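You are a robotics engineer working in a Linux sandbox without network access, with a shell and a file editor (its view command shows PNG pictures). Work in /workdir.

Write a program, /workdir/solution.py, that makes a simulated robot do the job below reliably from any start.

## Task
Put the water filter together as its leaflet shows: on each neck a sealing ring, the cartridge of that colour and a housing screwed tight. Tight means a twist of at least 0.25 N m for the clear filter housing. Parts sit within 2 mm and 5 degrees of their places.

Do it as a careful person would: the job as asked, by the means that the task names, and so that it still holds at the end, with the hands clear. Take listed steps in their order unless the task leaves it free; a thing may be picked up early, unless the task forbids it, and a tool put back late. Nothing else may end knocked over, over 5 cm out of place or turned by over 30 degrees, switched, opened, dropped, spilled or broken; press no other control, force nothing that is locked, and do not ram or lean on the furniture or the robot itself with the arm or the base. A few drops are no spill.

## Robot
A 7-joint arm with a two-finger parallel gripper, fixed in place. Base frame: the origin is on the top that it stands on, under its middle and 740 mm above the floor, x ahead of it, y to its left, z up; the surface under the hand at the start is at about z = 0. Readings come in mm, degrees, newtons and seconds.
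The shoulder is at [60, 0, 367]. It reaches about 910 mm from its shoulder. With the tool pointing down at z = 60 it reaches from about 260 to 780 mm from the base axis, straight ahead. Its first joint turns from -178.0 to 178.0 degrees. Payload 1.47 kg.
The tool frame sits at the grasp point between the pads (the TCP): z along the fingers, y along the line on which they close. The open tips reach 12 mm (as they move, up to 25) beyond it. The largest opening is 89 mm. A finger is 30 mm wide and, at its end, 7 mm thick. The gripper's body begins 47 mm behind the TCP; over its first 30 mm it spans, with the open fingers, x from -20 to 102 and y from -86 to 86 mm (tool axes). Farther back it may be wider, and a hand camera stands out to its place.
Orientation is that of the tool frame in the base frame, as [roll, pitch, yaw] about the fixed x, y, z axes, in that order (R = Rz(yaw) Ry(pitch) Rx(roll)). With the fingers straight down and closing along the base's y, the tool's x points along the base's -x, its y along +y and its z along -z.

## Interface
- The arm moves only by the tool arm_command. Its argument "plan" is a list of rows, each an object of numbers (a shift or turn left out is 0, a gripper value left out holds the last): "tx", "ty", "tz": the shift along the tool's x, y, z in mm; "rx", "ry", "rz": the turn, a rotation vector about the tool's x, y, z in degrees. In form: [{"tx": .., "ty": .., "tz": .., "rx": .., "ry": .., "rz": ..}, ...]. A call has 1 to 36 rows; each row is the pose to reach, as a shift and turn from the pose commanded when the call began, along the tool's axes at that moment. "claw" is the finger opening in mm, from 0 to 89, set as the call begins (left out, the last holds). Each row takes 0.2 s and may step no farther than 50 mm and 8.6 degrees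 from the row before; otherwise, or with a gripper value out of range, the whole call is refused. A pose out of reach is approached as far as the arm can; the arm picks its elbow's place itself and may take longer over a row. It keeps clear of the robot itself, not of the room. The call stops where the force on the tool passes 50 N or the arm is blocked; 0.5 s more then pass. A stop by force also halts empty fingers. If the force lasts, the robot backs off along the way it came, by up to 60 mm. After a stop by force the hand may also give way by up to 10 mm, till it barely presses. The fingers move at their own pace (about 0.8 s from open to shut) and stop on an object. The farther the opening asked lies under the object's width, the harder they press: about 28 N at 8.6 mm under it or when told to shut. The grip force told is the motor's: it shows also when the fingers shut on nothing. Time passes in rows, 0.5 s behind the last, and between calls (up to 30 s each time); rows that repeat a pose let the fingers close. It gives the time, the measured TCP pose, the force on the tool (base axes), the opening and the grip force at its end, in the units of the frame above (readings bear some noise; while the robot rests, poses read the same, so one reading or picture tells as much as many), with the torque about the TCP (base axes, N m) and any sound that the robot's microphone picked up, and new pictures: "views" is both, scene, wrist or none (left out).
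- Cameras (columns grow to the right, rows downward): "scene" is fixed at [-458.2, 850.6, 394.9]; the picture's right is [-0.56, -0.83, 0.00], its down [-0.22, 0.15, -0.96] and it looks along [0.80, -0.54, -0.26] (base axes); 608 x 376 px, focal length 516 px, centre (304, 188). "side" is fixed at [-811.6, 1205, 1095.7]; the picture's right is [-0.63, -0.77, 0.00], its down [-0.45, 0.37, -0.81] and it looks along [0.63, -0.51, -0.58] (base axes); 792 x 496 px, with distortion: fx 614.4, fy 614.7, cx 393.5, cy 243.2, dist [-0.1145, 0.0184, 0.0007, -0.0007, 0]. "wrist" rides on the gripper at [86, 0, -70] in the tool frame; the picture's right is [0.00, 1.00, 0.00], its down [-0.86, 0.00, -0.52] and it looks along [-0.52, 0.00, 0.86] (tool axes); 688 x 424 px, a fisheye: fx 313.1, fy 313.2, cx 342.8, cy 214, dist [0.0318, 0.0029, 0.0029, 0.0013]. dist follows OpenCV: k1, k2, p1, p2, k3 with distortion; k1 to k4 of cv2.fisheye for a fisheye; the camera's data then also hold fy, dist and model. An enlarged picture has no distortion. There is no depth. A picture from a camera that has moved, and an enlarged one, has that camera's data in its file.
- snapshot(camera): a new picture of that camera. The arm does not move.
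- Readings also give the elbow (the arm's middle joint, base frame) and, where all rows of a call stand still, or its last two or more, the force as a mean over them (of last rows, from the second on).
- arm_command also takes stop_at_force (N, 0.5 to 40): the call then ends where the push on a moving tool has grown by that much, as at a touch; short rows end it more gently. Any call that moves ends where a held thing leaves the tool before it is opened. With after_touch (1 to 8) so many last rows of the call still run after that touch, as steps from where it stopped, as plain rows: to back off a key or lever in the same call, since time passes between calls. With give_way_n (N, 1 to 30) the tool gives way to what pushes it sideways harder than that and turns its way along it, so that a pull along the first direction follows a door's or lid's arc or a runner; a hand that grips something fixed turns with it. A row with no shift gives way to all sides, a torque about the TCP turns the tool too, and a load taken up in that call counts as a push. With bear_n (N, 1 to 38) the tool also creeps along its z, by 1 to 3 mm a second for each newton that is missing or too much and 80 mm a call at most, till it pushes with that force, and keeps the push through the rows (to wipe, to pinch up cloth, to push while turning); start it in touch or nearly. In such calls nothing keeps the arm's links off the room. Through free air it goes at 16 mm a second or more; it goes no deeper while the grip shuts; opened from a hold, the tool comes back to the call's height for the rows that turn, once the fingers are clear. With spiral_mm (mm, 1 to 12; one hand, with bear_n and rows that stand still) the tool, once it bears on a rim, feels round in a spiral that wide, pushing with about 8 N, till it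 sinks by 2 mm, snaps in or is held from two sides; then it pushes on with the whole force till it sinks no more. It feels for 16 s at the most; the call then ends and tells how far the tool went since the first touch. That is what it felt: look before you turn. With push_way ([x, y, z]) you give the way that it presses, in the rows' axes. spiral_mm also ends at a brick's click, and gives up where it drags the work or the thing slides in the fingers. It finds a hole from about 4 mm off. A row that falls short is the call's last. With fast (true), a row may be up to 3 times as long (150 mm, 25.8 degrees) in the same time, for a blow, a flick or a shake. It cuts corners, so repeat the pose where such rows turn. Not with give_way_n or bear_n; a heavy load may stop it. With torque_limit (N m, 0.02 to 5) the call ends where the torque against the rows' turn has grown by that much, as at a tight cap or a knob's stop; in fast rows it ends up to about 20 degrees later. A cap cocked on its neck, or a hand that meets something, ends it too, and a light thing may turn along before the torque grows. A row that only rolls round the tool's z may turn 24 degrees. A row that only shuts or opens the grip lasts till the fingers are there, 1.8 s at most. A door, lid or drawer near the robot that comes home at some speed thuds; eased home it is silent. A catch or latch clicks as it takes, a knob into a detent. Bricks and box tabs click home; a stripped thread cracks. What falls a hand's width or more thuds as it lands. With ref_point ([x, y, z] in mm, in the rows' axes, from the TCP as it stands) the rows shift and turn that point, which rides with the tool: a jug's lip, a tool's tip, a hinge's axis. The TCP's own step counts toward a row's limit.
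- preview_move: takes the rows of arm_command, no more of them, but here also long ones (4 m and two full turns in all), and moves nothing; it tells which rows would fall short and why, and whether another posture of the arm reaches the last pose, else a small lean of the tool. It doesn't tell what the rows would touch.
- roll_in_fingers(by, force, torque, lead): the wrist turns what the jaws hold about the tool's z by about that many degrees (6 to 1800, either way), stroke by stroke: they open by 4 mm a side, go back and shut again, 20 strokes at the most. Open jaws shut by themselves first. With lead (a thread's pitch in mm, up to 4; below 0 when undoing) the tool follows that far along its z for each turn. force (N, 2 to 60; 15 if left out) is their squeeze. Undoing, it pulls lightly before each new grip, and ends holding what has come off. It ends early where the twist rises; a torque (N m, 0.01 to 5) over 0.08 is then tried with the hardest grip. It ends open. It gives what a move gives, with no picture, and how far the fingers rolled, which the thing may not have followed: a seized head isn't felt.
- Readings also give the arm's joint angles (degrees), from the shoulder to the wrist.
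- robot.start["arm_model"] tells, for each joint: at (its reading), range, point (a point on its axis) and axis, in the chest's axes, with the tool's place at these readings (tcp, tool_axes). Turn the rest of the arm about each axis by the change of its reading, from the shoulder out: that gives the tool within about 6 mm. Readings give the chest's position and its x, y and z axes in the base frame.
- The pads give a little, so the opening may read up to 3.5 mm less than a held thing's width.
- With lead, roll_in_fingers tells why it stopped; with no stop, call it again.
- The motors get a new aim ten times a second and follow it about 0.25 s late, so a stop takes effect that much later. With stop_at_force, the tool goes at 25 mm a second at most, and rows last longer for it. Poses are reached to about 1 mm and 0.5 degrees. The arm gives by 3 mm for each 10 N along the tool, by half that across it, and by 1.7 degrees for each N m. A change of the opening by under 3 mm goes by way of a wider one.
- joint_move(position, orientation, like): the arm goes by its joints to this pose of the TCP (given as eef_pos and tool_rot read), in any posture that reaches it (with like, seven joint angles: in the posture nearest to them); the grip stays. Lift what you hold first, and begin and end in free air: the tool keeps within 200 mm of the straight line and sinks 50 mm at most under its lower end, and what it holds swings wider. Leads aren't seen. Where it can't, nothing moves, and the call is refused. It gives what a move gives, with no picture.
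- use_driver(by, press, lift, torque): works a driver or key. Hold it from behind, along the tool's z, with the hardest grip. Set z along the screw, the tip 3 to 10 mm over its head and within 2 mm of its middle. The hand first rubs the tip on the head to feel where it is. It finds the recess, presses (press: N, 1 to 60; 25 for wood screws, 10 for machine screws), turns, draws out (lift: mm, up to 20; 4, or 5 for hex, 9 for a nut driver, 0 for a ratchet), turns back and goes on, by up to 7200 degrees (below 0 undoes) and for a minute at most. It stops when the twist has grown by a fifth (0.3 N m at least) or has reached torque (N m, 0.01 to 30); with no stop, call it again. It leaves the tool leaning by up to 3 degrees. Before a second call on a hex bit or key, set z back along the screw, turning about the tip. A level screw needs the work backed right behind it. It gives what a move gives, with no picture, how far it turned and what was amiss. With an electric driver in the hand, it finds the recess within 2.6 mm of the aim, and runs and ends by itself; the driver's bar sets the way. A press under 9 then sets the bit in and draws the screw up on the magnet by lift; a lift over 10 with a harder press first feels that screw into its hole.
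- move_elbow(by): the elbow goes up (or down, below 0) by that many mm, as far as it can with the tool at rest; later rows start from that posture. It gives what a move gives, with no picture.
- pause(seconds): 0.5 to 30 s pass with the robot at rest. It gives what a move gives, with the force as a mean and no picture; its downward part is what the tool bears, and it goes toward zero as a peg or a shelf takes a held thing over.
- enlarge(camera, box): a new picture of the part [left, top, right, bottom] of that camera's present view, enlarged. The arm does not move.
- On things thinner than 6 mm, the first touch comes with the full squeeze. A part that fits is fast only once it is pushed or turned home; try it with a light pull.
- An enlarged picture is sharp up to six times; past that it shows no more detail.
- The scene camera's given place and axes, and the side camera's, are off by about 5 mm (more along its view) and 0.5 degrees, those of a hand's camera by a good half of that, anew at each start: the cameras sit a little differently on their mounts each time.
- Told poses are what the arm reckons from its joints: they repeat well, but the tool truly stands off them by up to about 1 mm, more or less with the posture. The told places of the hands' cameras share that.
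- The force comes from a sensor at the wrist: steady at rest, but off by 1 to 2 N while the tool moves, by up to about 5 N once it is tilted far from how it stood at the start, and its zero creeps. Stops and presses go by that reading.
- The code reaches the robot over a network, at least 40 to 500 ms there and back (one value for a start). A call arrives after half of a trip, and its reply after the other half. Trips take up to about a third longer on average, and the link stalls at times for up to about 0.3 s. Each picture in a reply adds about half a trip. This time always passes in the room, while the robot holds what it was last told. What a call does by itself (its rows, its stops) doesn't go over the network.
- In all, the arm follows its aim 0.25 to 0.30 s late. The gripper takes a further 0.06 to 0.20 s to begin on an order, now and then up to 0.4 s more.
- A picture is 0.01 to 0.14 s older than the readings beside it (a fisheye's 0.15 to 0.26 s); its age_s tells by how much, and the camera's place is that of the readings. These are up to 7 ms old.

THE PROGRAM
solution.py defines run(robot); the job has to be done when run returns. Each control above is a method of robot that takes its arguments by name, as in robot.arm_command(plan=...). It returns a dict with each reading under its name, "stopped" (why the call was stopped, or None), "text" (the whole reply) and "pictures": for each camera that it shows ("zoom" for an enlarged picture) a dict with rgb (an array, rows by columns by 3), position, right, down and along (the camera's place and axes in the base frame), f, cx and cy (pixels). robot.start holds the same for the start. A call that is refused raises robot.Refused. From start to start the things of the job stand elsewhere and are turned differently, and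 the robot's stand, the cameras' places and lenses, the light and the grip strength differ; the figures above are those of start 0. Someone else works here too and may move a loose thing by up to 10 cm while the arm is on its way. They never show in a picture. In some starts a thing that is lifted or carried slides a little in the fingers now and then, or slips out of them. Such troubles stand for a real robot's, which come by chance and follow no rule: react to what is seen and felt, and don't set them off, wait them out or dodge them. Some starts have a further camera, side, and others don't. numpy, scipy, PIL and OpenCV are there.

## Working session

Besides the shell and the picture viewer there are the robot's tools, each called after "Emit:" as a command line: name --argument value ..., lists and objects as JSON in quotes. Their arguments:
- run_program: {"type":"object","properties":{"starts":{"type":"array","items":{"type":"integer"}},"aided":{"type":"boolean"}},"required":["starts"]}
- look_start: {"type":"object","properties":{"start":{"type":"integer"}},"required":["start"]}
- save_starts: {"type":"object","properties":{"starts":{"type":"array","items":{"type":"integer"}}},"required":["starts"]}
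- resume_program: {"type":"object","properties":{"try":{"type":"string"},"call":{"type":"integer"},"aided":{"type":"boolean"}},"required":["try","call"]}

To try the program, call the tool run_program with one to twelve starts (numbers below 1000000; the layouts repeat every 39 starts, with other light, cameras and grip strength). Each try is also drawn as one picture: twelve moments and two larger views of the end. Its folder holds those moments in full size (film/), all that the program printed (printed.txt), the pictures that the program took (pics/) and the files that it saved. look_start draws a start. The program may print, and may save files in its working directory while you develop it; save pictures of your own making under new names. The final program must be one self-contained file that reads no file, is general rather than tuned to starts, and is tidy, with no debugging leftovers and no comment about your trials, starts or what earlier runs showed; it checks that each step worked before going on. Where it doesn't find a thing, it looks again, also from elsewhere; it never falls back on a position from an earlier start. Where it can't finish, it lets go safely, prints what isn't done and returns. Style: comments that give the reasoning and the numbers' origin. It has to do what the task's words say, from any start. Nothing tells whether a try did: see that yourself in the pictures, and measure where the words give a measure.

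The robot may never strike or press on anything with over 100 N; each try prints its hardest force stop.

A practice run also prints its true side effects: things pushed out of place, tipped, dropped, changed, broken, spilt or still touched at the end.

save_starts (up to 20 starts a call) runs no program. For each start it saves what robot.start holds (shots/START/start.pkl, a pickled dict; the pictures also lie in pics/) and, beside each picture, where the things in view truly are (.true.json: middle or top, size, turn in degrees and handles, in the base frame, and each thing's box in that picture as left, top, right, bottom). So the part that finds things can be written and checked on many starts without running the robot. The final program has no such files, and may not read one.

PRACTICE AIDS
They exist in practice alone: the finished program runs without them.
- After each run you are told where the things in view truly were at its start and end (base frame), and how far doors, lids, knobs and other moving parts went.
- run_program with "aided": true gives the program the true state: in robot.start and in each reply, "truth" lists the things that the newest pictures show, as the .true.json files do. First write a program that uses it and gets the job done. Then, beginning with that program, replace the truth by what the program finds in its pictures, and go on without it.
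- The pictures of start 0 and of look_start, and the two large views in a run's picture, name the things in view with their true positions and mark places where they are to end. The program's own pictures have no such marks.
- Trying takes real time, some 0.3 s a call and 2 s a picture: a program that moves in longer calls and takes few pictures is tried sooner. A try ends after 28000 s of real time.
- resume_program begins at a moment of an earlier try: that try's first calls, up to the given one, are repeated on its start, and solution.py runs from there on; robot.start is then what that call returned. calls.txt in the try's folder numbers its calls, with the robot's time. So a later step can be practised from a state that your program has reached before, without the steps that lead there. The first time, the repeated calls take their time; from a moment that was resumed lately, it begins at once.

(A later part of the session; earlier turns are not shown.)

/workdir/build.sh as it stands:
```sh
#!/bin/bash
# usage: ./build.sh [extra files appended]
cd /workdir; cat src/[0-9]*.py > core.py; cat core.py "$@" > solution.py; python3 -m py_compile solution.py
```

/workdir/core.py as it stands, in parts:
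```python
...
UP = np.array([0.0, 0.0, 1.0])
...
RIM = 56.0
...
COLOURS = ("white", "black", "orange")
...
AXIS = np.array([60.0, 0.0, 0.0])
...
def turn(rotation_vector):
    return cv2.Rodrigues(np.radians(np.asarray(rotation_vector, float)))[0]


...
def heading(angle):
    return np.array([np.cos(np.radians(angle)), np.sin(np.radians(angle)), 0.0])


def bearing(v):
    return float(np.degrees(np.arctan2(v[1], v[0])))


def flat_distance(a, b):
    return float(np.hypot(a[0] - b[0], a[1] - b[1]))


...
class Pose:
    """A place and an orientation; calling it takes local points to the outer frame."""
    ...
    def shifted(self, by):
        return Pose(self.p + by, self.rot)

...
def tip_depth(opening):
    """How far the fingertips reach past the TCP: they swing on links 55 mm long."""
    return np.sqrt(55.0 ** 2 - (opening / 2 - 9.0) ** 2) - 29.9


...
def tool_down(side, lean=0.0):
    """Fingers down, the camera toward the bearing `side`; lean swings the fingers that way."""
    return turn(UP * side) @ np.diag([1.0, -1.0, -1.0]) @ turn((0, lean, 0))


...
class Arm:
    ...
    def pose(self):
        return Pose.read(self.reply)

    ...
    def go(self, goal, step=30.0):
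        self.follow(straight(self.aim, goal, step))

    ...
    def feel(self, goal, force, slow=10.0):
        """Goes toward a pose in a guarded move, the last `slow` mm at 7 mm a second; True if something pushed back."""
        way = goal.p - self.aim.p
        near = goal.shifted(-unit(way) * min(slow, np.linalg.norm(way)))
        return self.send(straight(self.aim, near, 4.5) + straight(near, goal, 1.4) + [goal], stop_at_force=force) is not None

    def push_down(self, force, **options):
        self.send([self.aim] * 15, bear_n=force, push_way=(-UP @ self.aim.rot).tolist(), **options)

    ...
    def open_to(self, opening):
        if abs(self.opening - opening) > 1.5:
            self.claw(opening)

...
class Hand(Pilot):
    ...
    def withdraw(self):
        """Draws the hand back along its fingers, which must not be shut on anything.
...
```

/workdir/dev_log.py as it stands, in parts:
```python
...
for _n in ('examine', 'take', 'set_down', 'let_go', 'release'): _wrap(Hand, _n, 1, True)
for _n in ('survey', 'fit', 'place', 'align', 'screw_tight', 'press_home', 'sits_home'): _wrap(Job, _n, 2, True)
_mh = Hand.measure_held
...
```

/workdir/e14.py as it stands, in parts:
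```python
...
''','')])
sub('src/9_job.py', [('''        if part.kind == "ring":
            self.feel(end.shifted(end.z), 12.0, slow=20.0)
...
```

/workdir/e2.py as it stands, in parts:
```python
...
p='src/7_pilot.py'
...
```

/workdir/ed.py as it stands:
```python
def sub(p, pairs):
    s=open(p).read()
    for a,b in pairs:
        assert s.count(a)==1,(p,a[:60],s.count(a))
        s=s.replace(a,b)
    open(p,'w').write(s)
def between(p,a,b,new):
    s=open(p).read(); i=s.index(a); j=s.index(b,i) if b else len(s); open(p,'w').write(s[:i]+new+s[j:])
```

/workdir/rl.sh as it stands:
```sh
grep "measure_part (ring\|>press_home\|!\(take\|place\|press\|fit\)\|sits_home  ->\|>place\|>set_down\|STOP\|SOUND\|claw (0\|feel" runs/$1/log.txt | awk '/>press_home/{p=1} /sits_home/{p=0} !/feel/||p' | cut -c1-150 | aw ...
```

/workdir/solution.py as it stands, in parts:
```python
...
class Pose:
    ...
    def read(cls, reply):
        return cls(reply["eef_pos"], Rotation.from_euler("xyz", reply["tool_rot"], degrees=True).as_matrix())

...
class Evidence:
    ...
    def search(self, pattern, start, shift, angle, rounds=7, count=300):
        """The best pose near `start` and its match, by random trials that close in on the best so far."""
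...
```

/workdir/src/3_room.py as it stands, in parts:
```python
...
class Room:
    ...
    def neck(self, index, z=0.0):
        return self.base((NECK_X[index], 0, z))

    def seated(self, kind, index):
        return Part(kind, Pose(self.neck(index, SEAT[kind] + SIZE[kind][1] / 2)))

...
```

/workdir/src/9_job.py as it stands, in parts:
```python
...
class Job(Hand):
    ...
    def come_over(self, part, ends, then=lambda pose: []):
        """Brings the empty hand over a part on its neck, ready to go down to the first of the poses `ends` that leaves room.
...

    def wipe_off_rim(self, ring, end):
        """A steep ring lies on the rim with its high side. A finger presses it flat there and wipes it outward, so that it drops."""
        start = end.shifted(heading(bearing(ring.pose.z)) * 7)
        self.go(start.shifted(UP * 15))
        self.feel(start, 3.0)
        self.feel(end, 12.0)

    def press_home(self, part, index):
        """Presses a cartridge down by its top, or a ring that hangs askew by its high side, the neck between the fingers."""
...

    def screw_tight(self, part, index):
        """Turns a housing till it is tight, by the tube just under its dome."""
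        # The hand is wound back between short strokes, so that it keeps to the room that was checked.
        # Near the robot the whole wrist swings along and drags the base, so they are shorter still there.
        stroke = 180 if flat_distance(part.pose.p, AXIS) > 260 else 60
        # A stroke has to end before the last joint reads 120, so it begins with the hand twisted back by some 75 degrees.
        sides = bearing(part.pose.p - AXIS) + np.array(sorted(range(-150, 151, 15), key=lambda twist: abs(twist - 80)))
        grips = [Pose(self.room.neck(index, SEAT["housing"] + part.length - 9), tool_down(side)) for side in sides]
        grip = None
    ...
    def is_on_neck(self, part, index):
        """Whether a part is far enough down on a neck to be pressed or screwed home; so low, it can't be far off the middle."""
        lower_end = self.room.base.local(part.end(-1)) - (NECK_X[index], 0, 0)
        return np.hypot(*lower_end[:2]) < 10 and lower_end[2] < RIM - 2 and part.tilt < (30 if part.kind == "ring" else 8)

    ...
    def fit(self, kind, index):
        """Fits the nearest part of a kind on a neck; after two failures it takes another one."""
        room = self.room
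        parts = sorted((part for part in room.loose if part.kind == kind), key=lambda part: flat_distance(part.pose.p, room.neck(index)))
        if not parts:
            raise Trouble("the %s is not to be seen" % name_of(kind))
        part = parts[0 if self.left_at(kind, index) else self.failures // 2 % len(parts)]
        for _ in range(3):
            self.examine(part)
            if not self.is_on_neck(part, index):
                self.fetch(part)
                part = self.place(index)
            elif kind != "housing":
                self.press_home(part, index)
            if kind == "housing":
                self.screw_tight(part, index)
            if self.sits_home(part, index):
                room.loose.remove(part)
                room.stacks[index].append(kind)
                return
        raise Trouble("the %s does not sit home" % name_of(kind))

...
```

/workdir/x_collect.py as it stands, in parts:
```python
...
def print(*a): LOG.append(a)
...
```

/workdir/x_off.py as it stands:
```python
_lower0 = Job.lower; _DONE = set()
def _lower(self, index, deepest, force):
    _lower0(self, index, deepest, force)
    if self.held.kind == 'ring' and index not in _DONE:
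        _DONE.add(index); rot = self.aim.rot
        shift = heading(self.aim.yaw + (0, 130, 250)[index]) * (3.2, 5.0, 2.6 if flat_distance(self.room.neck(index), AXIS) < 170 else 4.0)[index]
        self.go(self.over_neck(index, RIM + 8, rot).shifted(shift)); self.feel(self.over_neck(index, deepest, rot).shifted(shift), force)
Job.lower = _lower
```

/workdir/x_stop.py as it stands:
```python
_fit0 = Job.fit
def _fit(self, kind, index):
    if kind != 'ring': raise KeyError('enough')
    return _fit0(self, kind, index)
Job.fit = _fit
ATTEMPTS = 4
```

```bash
cd /workdir && cat > e15.py <<'E'
from ed import *
between('src/9_job.py', '    def wipe_off_rim(self', '    def screw_tight(self', '''    def point_at(self, part, point, opening, then=lambda pose: []):
        """Like `come_over`, for fingertips that are to reach a point, if possible closing along the part's slope."""
        self.open_to(opening)
        across = bearing(part.pose.z) + 90
        sides = sorted(across + np.arange(0, 360, 15), key=lambda side: abs(heading(side - across)[1]))
        # Near the robot the hand gets that low only if it leans outward. A ring jams at 10 degrees, so half of that still frees it.
        leans = [turn(heading(bearing(point - AXIS) + 90) * lean) for lean in (0, 2.5, 5)]
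        ends = (Pose(point + lean @ UP * tip_depth(opening), lean @ tool_down(side)) for lean in leans for side in sides)
        return self.come_over(part, ends, then)

    def press_cartridge(self, part, index):
        self.feel(self.point_at(part, self.room.seated(part.kind, index).end(1), 0.0), 4.0)
        self.push_down(20.0)
        self.withdraw()

    def press_ring(self, ring, index):
        """Presses a ring that hangs askew down by its high side, the neck between the fingers.

        From some 17 degrees on, that side lies on the neck's rim and has to be got off it first.
        """
        over_rim, downhill = self.room.neck(index, RIM + 1), heading(bearing(ring.pose.z))
        # The shut fingers hook a ring that lies far off, and draw it by its high side till its low side meets the neck.
        if flat_distance(ring.pose.p, over_rim) > 3:
            middle = np.r_[ring.pose.p[:2], over_rim[2]]
            pull = over_rim - downhill * 7 - middle
            hook = self.point_at(ring, middle, 0.0, lambda pose: [pose.shifted(pull)])
            self.feel(hook, 3.0)
            self.feel(hook.shifted(pull), 3.0)
            self.withdraw()
        top = self.room.seated("ring", index).end(1)
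        end = self.point_at(ring, top, 46.0)
        # A finger presses the high side flat on the rim, and wipes it outward till it drops.
        if ring.tilt > 17:
            wiped = end.shifted(over_rim - top)
            self.go(wiped.shifted(downhill * 7 + UP * 15))
            self.feel(wiped.shifted(downhill * 7), 3.0)
            self.feel(wiped, 12.0)
        self.feel(end.shifted(end.z), 12.0, slow=20.0)
        self.withdraw()

''')
sub('src/9_job.py', [('''            elif kind != "housing":
                self.press_home(part, index)
''','''            elif kind == "ring":
                self.press_ring(part, index)
            elif kind in COLOURS:
                self.press_cartridge(part, index)
'''),
('''to be pressed or screwed home; so low, it can't be far off the middle."""
''','''to be pressed or screwed home. A ring may lean on the rim from the deck."""
        off, tilt = (25, 35) if part.kind == "ring" else (10, 8)
'''),
('''< 10 and lower_end[2] < RIM - 2 and part.tilt < (30 if part.kind == "ring" else 8)''','''< off and lower_end[2] < RIM - 2 and part.tilt < tilt''')])
E
python3 e15.py; grep -n "def screw_tight" -B3 -A2 src/9_job.py; sed -i "s/'press_home'/'press_ring', 'press_cartridge'/" dev_log.py; sed -i 's/press_home/press_ring/g' rl.sh t_press.py; sed -i 's/ATTEMPTS = 4/ATTEMPTS = 2/' x_stop.py; sed -i 's/(3.2, 5.0, 2.6 if flat_distance(self.room.neck(index), AXIS) < 170 else 4.0)/(9.0, 5.0, 4.5 if flat_distance(self.room.neck(index), AXIS) < 170 else 15.0)/' x_off.py; cat t_press.py; export OMP_NUM_THREADS=1 OPENBLAS_NUM_THREADS=1; ./build.sh
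```

```text
276-        self.feel(end.shifted(end.z), 12.0, slow=20.0)
277-        self.withdraw()
278-
279:    def screw_tight(self, part, index):
280-        """Turns a housing till it is tight, by the tube just under its dome."""
281-        # The hand is wound back between short strokes, so that it keeps to the room that was checked.
import sys; A=sys.argv[1:]
from t_dbg import *
seen=set()
for s in map(int,A):
  job=setup(s,[0,-20,0,140,0,50,0],w=46); room=job.room
  key=tuple(room.base.p.round())
  out=[]
  for idx in range(3):
    r=flat_distance(room.neck(idx),AXIS)
    if r>235 or (key,idx) in seen: continue
    seen.add((key,idx))
    for low in (0,60,120):
      job=setup(s,[0,-20,0,140,0,50,0],w=46); room=job.room
      room.loose=[p for p in room.loose if p.kind!='ring']; room.stacks=[['ring'] if i!=idx else [] for i in range(3)]
      part=Part('ring',Pose.along(room.neck(idx,51),turn(heading(low+90)*12)@UP)); room.loose.append(part); t=time.time(); got=[]
      f=job.feel; job.feel=lambda g,*a,**k:(got.append(g),f(g,*a,**k),got.append(job.joints))
      try: job.press_ring(part,idx); print(s,idx,'r%.0f'%r,'low',low,'lean %.1f'%angle_between(got[0].z,-UP),'off %.0f'%abs(wrap(2*(got[0].yaw-90-low))/2),got[1],'lev %.0f'%job.robot.lev,'%.0fs'%(time.time()-t),flush=True)
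      except Trouble as e: print(s,idx,'r%.0f'%r,low,'FAIL',e,flush=True)
```

```bash
cd /workdir && export OMP_NUM_THREADS=1 OPENBLAS_NUM_THREADS=1; sed "s/room.neck(idx,51),turn(heading(low+90)\*12)/room.neck(idx,53)+heading(low)*9,turn(heading(low+90)*25)/; s/(0,60,120)/(0,90,180,270)/" t_press.py > t_hook.py; timeout 200 python3 t_hook.py 36 18 2>&1 | cut -c1-150; ./build.sh dev_log.py x_off.py x_stop.py
```

```text
36 1 r205 low 0 lean 0.0 off 45 [ 158.  -33. -105.  162.  104.  -33. -101.] lev 37 3s
36 1 r205 low 90 lean 0.0 off 45 [ 162.  -32. -105.  162.  105.  -32.  -97.] lev 37 7s
36 1 r205 low 180 lean 0.0 off 45 [ 161.  -28. -104.  165.  106.  -28.  -97.] lev 36 4s
36 1 r205 low 270 lean 0.0 off 45 [ 158.  -28. -104.  164.  106.  -29. -100.] lev 36 8s
36 2 r165 low 0 lean 2.5 off 60 [ 134.  -28. -102.  166.  109.  -29.  -49.] lev 36 4s
36 2 r165 low 90 lean 2.5 off 30 [ 137.  -27. -100.  168.  109.  -28. -104.] lev 31 5s
36 2 r165 low 180 lean 2.5 off 60 [135. -23. -99. 169. 112. -23. -47.] lev 34 5s
36 2 r165 low 270 lean 2.5 off 15 [ 131.  -26. -100.  169.  110.  -26.  -95.] lev 32 4s
18 1 r230 low 0 lean 0.0 off 0 [  4. -37. -99. 168. -83.  37.  74.] lev 55 3s
18 1 r230 low 90 lean 0.0 off 0 [  50.  -34. -106.  160.  105.  -34.   13.] lev 35 3s
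18 1 r230 low 180 lean 0.0 off 45 [  48.  -35. -107.  158.  105.  -35.   54.] lev 44 3s
18 1 r230 low 270 lean 0.0 off 45 [   3.  -38. -100.  167.  -83.   38.  -63.] lev 30 4s
18 2 r220 low 0 lean 0.0 off 45 [  30.  -33. -106.  160.  105.  -33.   38.] lev 41 4s
18 2 r220 low 90 lean 0.0 off 30 [  28.  -30. -106.  162.  106.  -30.   22.] lev 39 4s
18 2 r220 low 180 lean 0.0 off 45 [  26.  -33. -106.  160.  105.  -33.   33.] lev 41 3s
18 2 r220 low 270 lean 0.0 off 30 [  28.  -36. -106.  158.  105.  -35.   20.] lev 33 5s
```

Emit:
run_program --starts '[159,192]'

```text
start 159: the program ran to its end; ended at 347 s after 231 calls; force stops 0; side effects: none; picture: runs/048_start159/film.png
truly, at the start (base frame, mm): red sealing ring middle [530.0, -184.0, 22.0], turned 0.0 degrees; white filter cartridge middle [143.0, -382.0, 52.0], turned -98.0 degrees; red sealing ring middle [530.0, -279.0, 22.0], turned 0.0 degrees; black filter cartridge middle [212.0, -411.0, 52.0], turned -119.0 degrees; red sealing ring middle [530.0, -374.0, 22.0], turned 0.0 degrees; orange filter cartridge middle [59.0, -340.0, 52.0], turned -178.0 degrees; clear filter housing middle [619.0, -100.0, 51.0], turned 138.0 degrees; clear filter housing middle [604.0, -456.0, 51.0], turned -176.0 degrees; clear filter housing middle [434.0, -347.0, 63.0], turned 176.0 degrees; filter base middle [300.0, -213.0, 79.0], turned -180.0 degrees; green parts board middle [315.0, -279.0, 10.0], turned -180.0 degrees; red napkin middle [830.0, -262.0, 15.0], its own corners [[868.0, -311.0, 1.0], [816.0, -365.0, 1.0], [731.0, -214.0, 6.0], [932.0, -180.0, 1.0]], 35% lying open
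truly, at the end (base frame, mm): red sealing ring middle [415.0, -219.0, 42.0], turned 171.0 degrees; white filter cartridge middle [143.0, -382.0, 52.0], turned -98.0 degrees; red sealing ring middle [329.0, -219.0, 42.0], turned 3.0 degrees; black filter cartridge middle [212.0, -411.0, 52.0], turned -119.0 degrees; red sealing ring middle [245.0, -219.0, 42.0], turned -55.0 degrees; orange filter cartridge middle [59.0, -340.0, 52.0], turned -178.0 degrees; clear filter housing middle [619.0, -100.0, 51.0], turned 138.0 degrees; clear filter housing middle [604.0, -456.0, 51.0], turned -176.0 degrees; clear filter housing middle [434.0, -347.0, 63.0], turned 176.0 degrees; filter base middle [300.0, -213.0, 79.0], turned 180.0 degrees; green parts board middle [315.0, -279.0, 10.0], turned 180.0 degrees; filter leaflet middle [326.0, -557.0, 133.0], turned -177.0 degrees
Traceback (most recent call last):
  File "solution.py", line 2288, in run
    job.assemble(); job.finish()
    ~~~~~~~~~~~~^^
  File "solution.py", line 2168, in assemble
    self.fit(*self.next_step())
    ~~~~~~~~^^^^^^^^^^^^^^^^^^^
  File "solution.py", line 2302, in _fit
    if kind != 'ring': raise KeyError('enough')
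                       ^^^^^^^^^^^^^^^^^^^^^^^^
KeyError: 'enough'

start 192: the program ran to its end; ended at 418 s after 288 calls; force stops 0; side effects: none; picture: runs/048_start192/film.png
truly, at the start (base frame, mm): red sealing ring middle [184.0, 330.0, 22.0], turned 90.0 degrees; white filter cartridge middle [390.0, -43.0, 52.0], turned 109.0 degrees; red sealing ring middle [279.0, 330.0, 22.0], turned 90.0 degrees; black filter cartridge middle [321.0, -61.0, 52.0], turned 118.0 degrees; red sealing ring middle [374.0, 330.0, 22.0], turned 90.0 degrees; orange filter cartridge middle [360.0, -252.0, 52.0], turned 108.0 degrees; clear filter housing middle [45.0, 435.0, 25.0], turned 94.0 degrees; clear filter housing middle [396.0, 244.0, 63.0], turned 63.0 degrees; clear filter housing middle [222.0, 419.0, 63.0], turned -86.0 degrees; red napkin middle [262.0, 630.0, 15.0], its own corners [[311.0, 668.0, 1.0], [365.0, 616.0, 1.0], [214.0, 531.0, 6.0], [180.0, 732.0, 1.0]], 35% lying open; filter base middle [213.0, 100.0, 79.0], turned -90.0 degrees
truly, at the end (base frame, mm): red sealing ring middle [219.0, 216.0, 42.0], turned 132.0 degrees; white filter cartridge middle [390.0, -43.0, 52.0], turned 109.0 degrees; red sealing ring middle [218.0, 130.0, 42.0], turned -111.0 degrees; black filter cartridge middle [321.0, -61.0, 52.0], turned 118.0 degrees; red sealing ring middle [218.0, 45.0, 42.0], turned 47.0 degrees; orange filter cartridge middle [360.0, -252.0, 52.0], turned 108.0 degrees; clear filter housing middle [45.0, 435.0, 25.0], turned 94.0 degrees; clear filter housing middle [396.0, 244.0, 63.0], turned 63.0 degrees; clear filter housing middle [222.0, 419.0, 63.0], turned -86.0 degrees; filter base middle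 [212.0, 100.0, 79.0], turned -90.0 degrees; green parts board middle [279.0, 115.0, 10.0], turned -90.0 degrees; filter leaflet middle [544.0, 115.0, 133.0], turned -90.0 degrees; tap body middle [149.0, 115.0, -290.0], turned -90.0 degrees
Traceback (most recent call last):
  File "solution.py", line 2288, in run
    job.assemble(); job.finish()
    ~~~~~~~~~~~~^^
  File "solution.py", line 2168, in assemble
    self.fit(*self.next_step())
    ~~~~~~~~^^^^^^^^^^^^^^^^^^^
  File "solution.py", line 2302, in _fit
    if kind != 'ring': raise KeyError('enough')
                       ^^^^^^^^^^^^^^^^^^^^^^^^
KeyError: 'enough'
```

```bash
cd /workdir; for r in 159 192; do echo == $r; bash rl.sh 048_start$r; done; cp -r src src_048; ./build.sh; python3 -m pyflakes solution.py 2>&1 | head; wc solution.py; grep -n "dev\b\|_log\|KeyError" solution.py | head
```

```text
== 159
56   >place (0)
79   sits_home -> False
89   measure_part (ring@[ 417.6 -212. 53.3]/[ 9. 23. 52.], 1.00)
93   feel (P[ 417.6 -212. 81.4]) -> False | P[ 417.8 -211.9 81.8] w0.0 F [ 0. -0.1 0. ]
94   feel (P[ 412.2 -226.6 81.4]) -> True | P[ 412.7 -225.6 81.5] w0.0 F [ 0.6 0.8 -0.2]
101   feel (P[ 417.1 -213.5 80.3]) -> True | P[ 416.9 -214.1 82.8]
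102   feel (P[ 414.6 -220. 80.3]) -> False | P[ 414.9 -219.4 80.7]
103   feel (P[ 414.6 -220. 66.3]) -> False | P[ 414.9 -219.9 67.2]
106   sits_home -> True
120   >place (1)
141   sits_home -> False
147   measure_part (ring@[ 326.3 -222.7 53.3]/[-18. -17. 52.], 0.97)
151   feel (P[ 326.3 -222.7 81.4]) -> False | P[ 326.3 -223. 81.3] w0.0 F [-0.1 -0.1 0. ]
152   feel (P[ 334.6 -215.1 81.4]) -> False | P[ 334.8 -214.8 81.3] w0.0 F [-0.1 -0.2 -0.2]
159   feel (P[ 324.5 -224.8 80.3]) -> True | P[ 324.5 -224.9 82.4]
160   feel (P[ 329.5 -219.9 80.3]) -> False | P[ 329.1 -220.2 80.5]
161   feel (P[ 329.5 -219.9 66.3]) -> False | P[ 329.4 -220. 67.3]
164   sits_home -> True
177   >place (2)
204   sits_home -> False
210   measure_part (ring@[ 251.7 -233.9 52.9]/[ 11. -21. 52.], 1.00)
218   feel (P[ 251.7 -233.9 81.4]) -> False | P[ 251.9 -234.2 81.9] w0.0 F [-0.2 0. -0.1]
219   feel (P[ 241.3 -213.4 81.4]) -> True | P[ 242.5 -216. 82.3] w0.0 F [ 0.5 -0.9 0.2]
226   feel (P[ 247.8 -225.9 80.3]) -> True | P[ 247.9 -225.4 82.3]
227   feel (P[ 244.6 -219.6 80.3]) -> False | P[ 244.5 -220.4 80. ]
228   feel (P[ 244.6 -219.6 66.3]) -> False | P[ 244.4 -219.9 67.3]
231   sits_home -> True
== 192
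48   >place (0)
88   sits_home -> False
94   measure_part (ring@[214.1 209. 52.9]/[-16. -19. 52.], 1.00)
102   feel (P[214.1 209. 81.2]) -> False | P[214.3 208.8 81.5] w0.0 F [-0.1 -0.4 0. ]
103   feel (P[224.6 220.5 81.2]) -> True | P[223.2 219.6 80.7] w0.0 F [-0.3 -1.4 1. ]
110   feel (P[215.5 209.9 80.1]) -> False | P[215.4 209.9 80.3]
111   feel (P[220.1 215.2 80.1]) -> False | P[220.3 215.4 79.8]
112   feel (P[220.1 215.2 66.1]) -> False | P[219.8 216.1 67.5]
115   sits_home -> True
133   >place (1)
173   sits_home -> False
179   measure_part (ring@[220.1 126.3 52.5]/[ 6. -24. 52.], 0.88)
188   feel (P[220.1 126.3 81.2]) -> False | P[219.9 126.5 81.1] w0.0 F [-0.1 -0.4 0.6]
189   feel (P[217.6 137.4 81.2]) -> False | P[217.5 137.3 80.6] w0.0 F [-0.5 -1.4 0.2]
196   feel (P[221. 123.8 80.1]) -> False | P[220.9 124. 80.3]
197   feel (P[219.3 130.6 80.1]) -> False | P[218.8 130.4 80.3]
198   feel (P[219.3 130.6 66.1]) -> False | P[219.5 131. 67.6]
201   sits_home -> True
220   >place (2)
253   sits_home -> False
259   measure_part (ring@[224.4 46.3 52.9]/[23. 7. 52.], 1.00)
269   feel (P[225.4 46.6 81.2]) -> True | P[224.9 46.3 81.1] w0.0 F [-0.7 -0.1 1.9]
270   feel (P[213.4 43.2 81.2]) -> True | P[218.2 44.7 81.3] w0.0 F [1.1 0.1 0.3]
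277   feel (P[226.7 47.4 80.1]) -> False | P[226.9 47.6 79.6]
278   feel (P[220. 45.3 80.1]) -> False | P[219.9 45.8 79.7]
279   feel (P[220. 45.3 66.1]) -> False | P[220.8 45.3 68. ]
282   sits_home -> True
python3.13: No module named pyflakes
  2190  14064 113484 solution.py
```

```bash
cd /workdir && export OMP_NUM_THREADS=1 OPENBLAS_NUM_THREADS=1; (timeout 280 python3 t_plan.py 3 > o1.txt 2>&1 &) ; timeout 280 python3 t_plan.py 12 2>&1 | tail -4 | cut -c1-200; sleep 1; tail -4 o1.txt | cut -c1-200; python3 - <<'E'
import ast,re,builtins
src=open('solution.py').read(); t=ast.parse(src)
defs=[n.name for n in ast.walk(t) if isinstance(n,(ast.FunctionDef,ast.ClassDef))]
for n in t.body:
    if isinstance(n,ast.Assign): defs+=[x.id for tt in n.targets for x in ast.walk(tt) if isinstance(x,ast.Name)]
print('unused',[d for d in defs if len(re.findall(r'\b'+d+r'\b',src))<2])
attrs={n.attr for n in ast.walk(t) if isinstance(n,ast.Attribute) and isinstance(n.value,ast.Name) and n.value.id=='self' and isinstance(n.ctx,ast.Load)}
st={n.attr for n in ast.walk(t) if isinstance(n,ast.Attribute) and isinstance(n.ctx,ast.Store)}
print('undefined',attrs-st-set(defs)); print('longest',max(map(len,src.split('\n'))))
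print([l.strip() for l in src.split('\n') if re.search(r'\b(trial|earlier run|start \d|debug|TODO|open\()',l)])
E
```

```text
12 0 t1050 calls 333 pics 47 sets 0 blind 0 detours 21 hops 78/36 ref 19/1 lev 31 jump 11 short 0 cpu 75  jmax166 tops 306/55 284/27 557/76 590/77 584/76 408/56 435/62 435/60 388/58 J7x36
3 0 t659 calls 182 pics 47 sets 0 blind 0 detours 4 hops 11/5 ref 2/0 lev 33 jump 13 short 0 cpu 25  jmax141 tops 244/19 291/9
unused ['run', '__call__', '__matmul__']
undefined set()
longest 149
['"""The best pose near `start` and its match, by random trials that close in on the best so far."""']
```

```bash
cd /workdir && sed -n 218,375p src/9_job.py
```

```text
                return self.release()
            self.rejoin()
            self.go(self.aim.shifted(UP * (hover - self.held_bottom())), 12.0)
        raise Trouble("the %s does not go onto its neck" % name_of(kind))

    def come_over(self, part, ends, then=lambda pose: []):
        """Brings the empty hand over a part on its neck, ready to go down to the first of the poses `ends` that leaves room.

        Gives that pose; the path `then(pose)` from there is clear too.
        """
        def work(above):
            return plunge(above) + then(above.shifted(above.z * STAND_OFF))

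        balls = hand_balls(self.opening)
        goals = (end.shifted(-end.z * STAND_OFF) for end in ends)
        above = self.travel((goal for goal in goals if all(
            self.room.clearance(placed(balls, pose), but=part, over_support=10.0) > 4 for pose in work(goal))), work, 12)
        if above is None:
            raise Trouble("something is in the hand's way at the neck")
        return above.shifted(above.z * STAND_OFF)

    def point_at(self, part, point, opening, then=lambda pose: []):
        """Like `come_over`, for fingertips that are to reach a point, if possible closing along the part's slope."""
        self.open_to(opening)
        across = bearing(part.pose.z) + 90
        sides = sorted(across + np.arange(0, 360, 15), key=lambda side: abs(heading(side - across)[1]))
        # Near the robot the hand gets that low only if it leans outward. A ring jams at 10 degrees, so half of that still frees it.
        leans = [turn(heading(bearing(point - AXIS) + 90) * lean) for lean in (0, 2.5, 5)]
        ends = (Pose(point + lean @ UP * tip_depth(opening), lean @ tool_down(side)) for lean in leans for side in sides)
        return self.come_over(part, ends, then)

    def press_cartridge(self, part, index):
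        self.feel(self.point_at(part, self.room.seated(part.kind, index).end(1), 0.0), 4.0)
        self.push_down(20.0)
        self.withdraw()

    def press_ring(self, ring, index):
        """Presses a ring that hangs askew down by its high side, the neck between the fingers.

        From some 17 degrees on, that side lies on the neck's rim and has to be got off it first.
        """
        over_rim, downhill = self.room.neck(index, RIM + 1), heading(bearing(ring.pose.z))
        # The shut fingers hook a ring that lies far off, and draw it by its high side till its low side meets the neck.
        if flat_distance(ring.pose.p, over_rim) > 3:
            middle = np.r_[ring.pose.p[:2], over_rim[2]]
            pull = over_rim - downhill * 7 - middle
            hook = self.point_at(ring, middle, 0.0, lambda pose: [pose.shifted(pull)])
            self.feel(hook, 3.0)
            self.feel(hook.shifted(pull), 3.0)
            self.withdraw()
        top = self.room.seated("ring", index).end(1)
        end = self.point_at(ring, top, 46.0)
        # A finger presses the high side flat on the rim, and wipes it outward till it drops.
        if ring.tilt > 17:
            wiped = end.shifted(over_rim - top)
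            self.go(wiped.shifted(downhill * 7 + UP * 15))
            self.feel(wiped.shifted(downhill * 7), 3.0)
            self.feel(wiped, 12.0)
        self.feel(end.shifted(end.z), 12.0, slow=20.0)
        self.withdraw()

    def screw_tight(self, part, index):
        """Turns a housing till it is tight, by the tube just under its dome."""
        # The hand is wound back between short strokes, so that it keeps to the room that was checked.
        # Near the robot the whole wrist swings along and drags the base, so they are shorter still there.
        stroke = 180 if flat_distance(part.pose.p, AXIS) > 260 else 60
        # A stroke has to end before the last joint reads 120, so it begins with the hand twisted back by some 75 degrees.
        sides = bearing(part.pose.p - AXIS) + np.array(sorted(range(-150, 151, 15), key=lambda twist: abs(twist - 80)))
        grips = [Pose(self.room.neck(index, SEAT["housing"] + part.length - 9), tool_down(side)) for side in sides]
        grip = None
        for _ in range(MOST_TURNING // stroke):
            if grip is None:
                self.open_to(CLEAR_WIDTH["housing"])
                grip = self.come_over(part, grips, lambda pose: roll_and_leave(pose, stroke))
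                if self.feel(grip, 5.0):
                    raise Trouble("the fingers met something on the way to the housing")
            self.take_reply(self.robot.roll_in_fingers(by=stroke, force=20, torque=TIGHT, lead=PITCH))
            if self.reply["stopped"]:
                break
            self.rejoin()
            back = straight(self.aim, Pose(np.r_[grip.p[:2], self.aim.p[2]], grip.rot), 10.0)
            # The elbow wanders a little with each stroke; if it has gone too far, the hand comes anew.
            if self.can_pass(self.kinematics.track(back + roll_and_leave(back[-1], stroke), self.joints)):
                self.follow(back)
            else:
                self.withdraw()
                grip = None
        stopped = self.reply["stopped"] or "it keeps turning"
        self.withdraw()
        if "torque asked for" not in stopped:
            raise Trouble("the housing did not come tight: " + stopped)

    def sits_home(self, part, index):
        """Looks at a part on its neck. The task allows 2 mm and 5 degrees; a little is kept for the measuring."""
        def look(views):
            home = self.room.seated(part.kind, index)
            seen, quality = fit_part(views, home, self.room.parts(part) + self.room.necks(), (0.5, 0.5, 5, 3, 3, 3))
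            return np.linalg.norm(seen.pose.p - home.pose.p) < 1.6 and seen.tilt < 4, quality

        sits, quality = look([self.close_up(self.room.seated(part.kind, index).outline_points())])
        if quality > CLEAR_FIT and (sits or part.kind != "housing"):
            return sits
        # From one side a ring that hangs askew can look almost seated, and screwing may have dragged the loose base.
        sits, quality = look(self.measure_base())
        return sits and quality > GOOD_FIT

    def is_on_neck(self, part, index):
        """Whether a part is far enough down on a neck to be pressed or screwed home. A ring may lean on the rim from the deck."""
        off, tilt = (25, 35) if part.kind == "ring" else (10, 8)
        lower_end = self.room.base.local(part.end(-1)) - (NECK_X[index], 0, 0)
        return np.hypot(*lower_end[:2]) < off and lower_end[2] < RIM - 2 and part.tilt < tilt

    def left_at(self, kind, index):
        return any(part.kind == kind and flat_distance(part.pose.p, self.room.neck(index)) < 30 for part in self.room.loose)

    def fit(self, kind, index):
        """Fits the nearest part of a kind on a neck; after two failures it takes another one."""
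        room = self.room
        parts = sorted((part for part in room.loose if part.kind == kind), key=lambda part: flat_distance(part.pose.p, room.neck(index)))
        if not parts:
            raise Trouble("the %s is not to be seen" % name_of(kind))
        part = parts[0 if self.left_at(kind, index) else self.failures // 2 % len(parts)]
        for _ in range(3):
            self.examine(part)
            if not self.is_on_neck(part, index):
                self.fetch(part)
                part = self.place(index)
            elif kind == "ring":
                self.press_ring(part, index)
            elif kind in COLOURS:
                self.press_cartridge(part, index)
            if kind == "housing":
                self.screw_tight(part, index)
            if self.sits_home(part, index):
                room.loose.remove(part)
                room.stacks[index].append(kind)
                return
        raise Trouble("the %s does not sit home" % name_of(kind))

    def next_step(self):
        """The kind and the neck that are due: the leaflet has all rings first, then the cartridges, then the housings."""
        room = self.room
        level = min(map(len, room.stacks))
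        steps = [(("ring", self.labels[index], "housing")[level], index) for index, stack in enumerate(room.stacks) if len(stack) == level]
        # A part that has been left at a neck is seen to first. After two failures another neck has its turn, which may make room.
        steps.sort(key=lambda step: not self.left_at(*step))
        return steps[self.failures // 2 % len(steps)]

    def assemble(self):
        while min(map(len, self.room.stacks)) < 3 and self.failures < ATTEMPTS:
            try:
                if not self.surveyed:
                    self.survey(thorough=self.failures > 1)
                self.fit(*self.next_step())
                self.failures = 0
            # The last three are what a fit to a hopeless picture raises.
            except (Trouble, self.robot.Refused, ValueError, IndexError, cv2.error) as trouble:
                print("Looking again, because", trouble)
```

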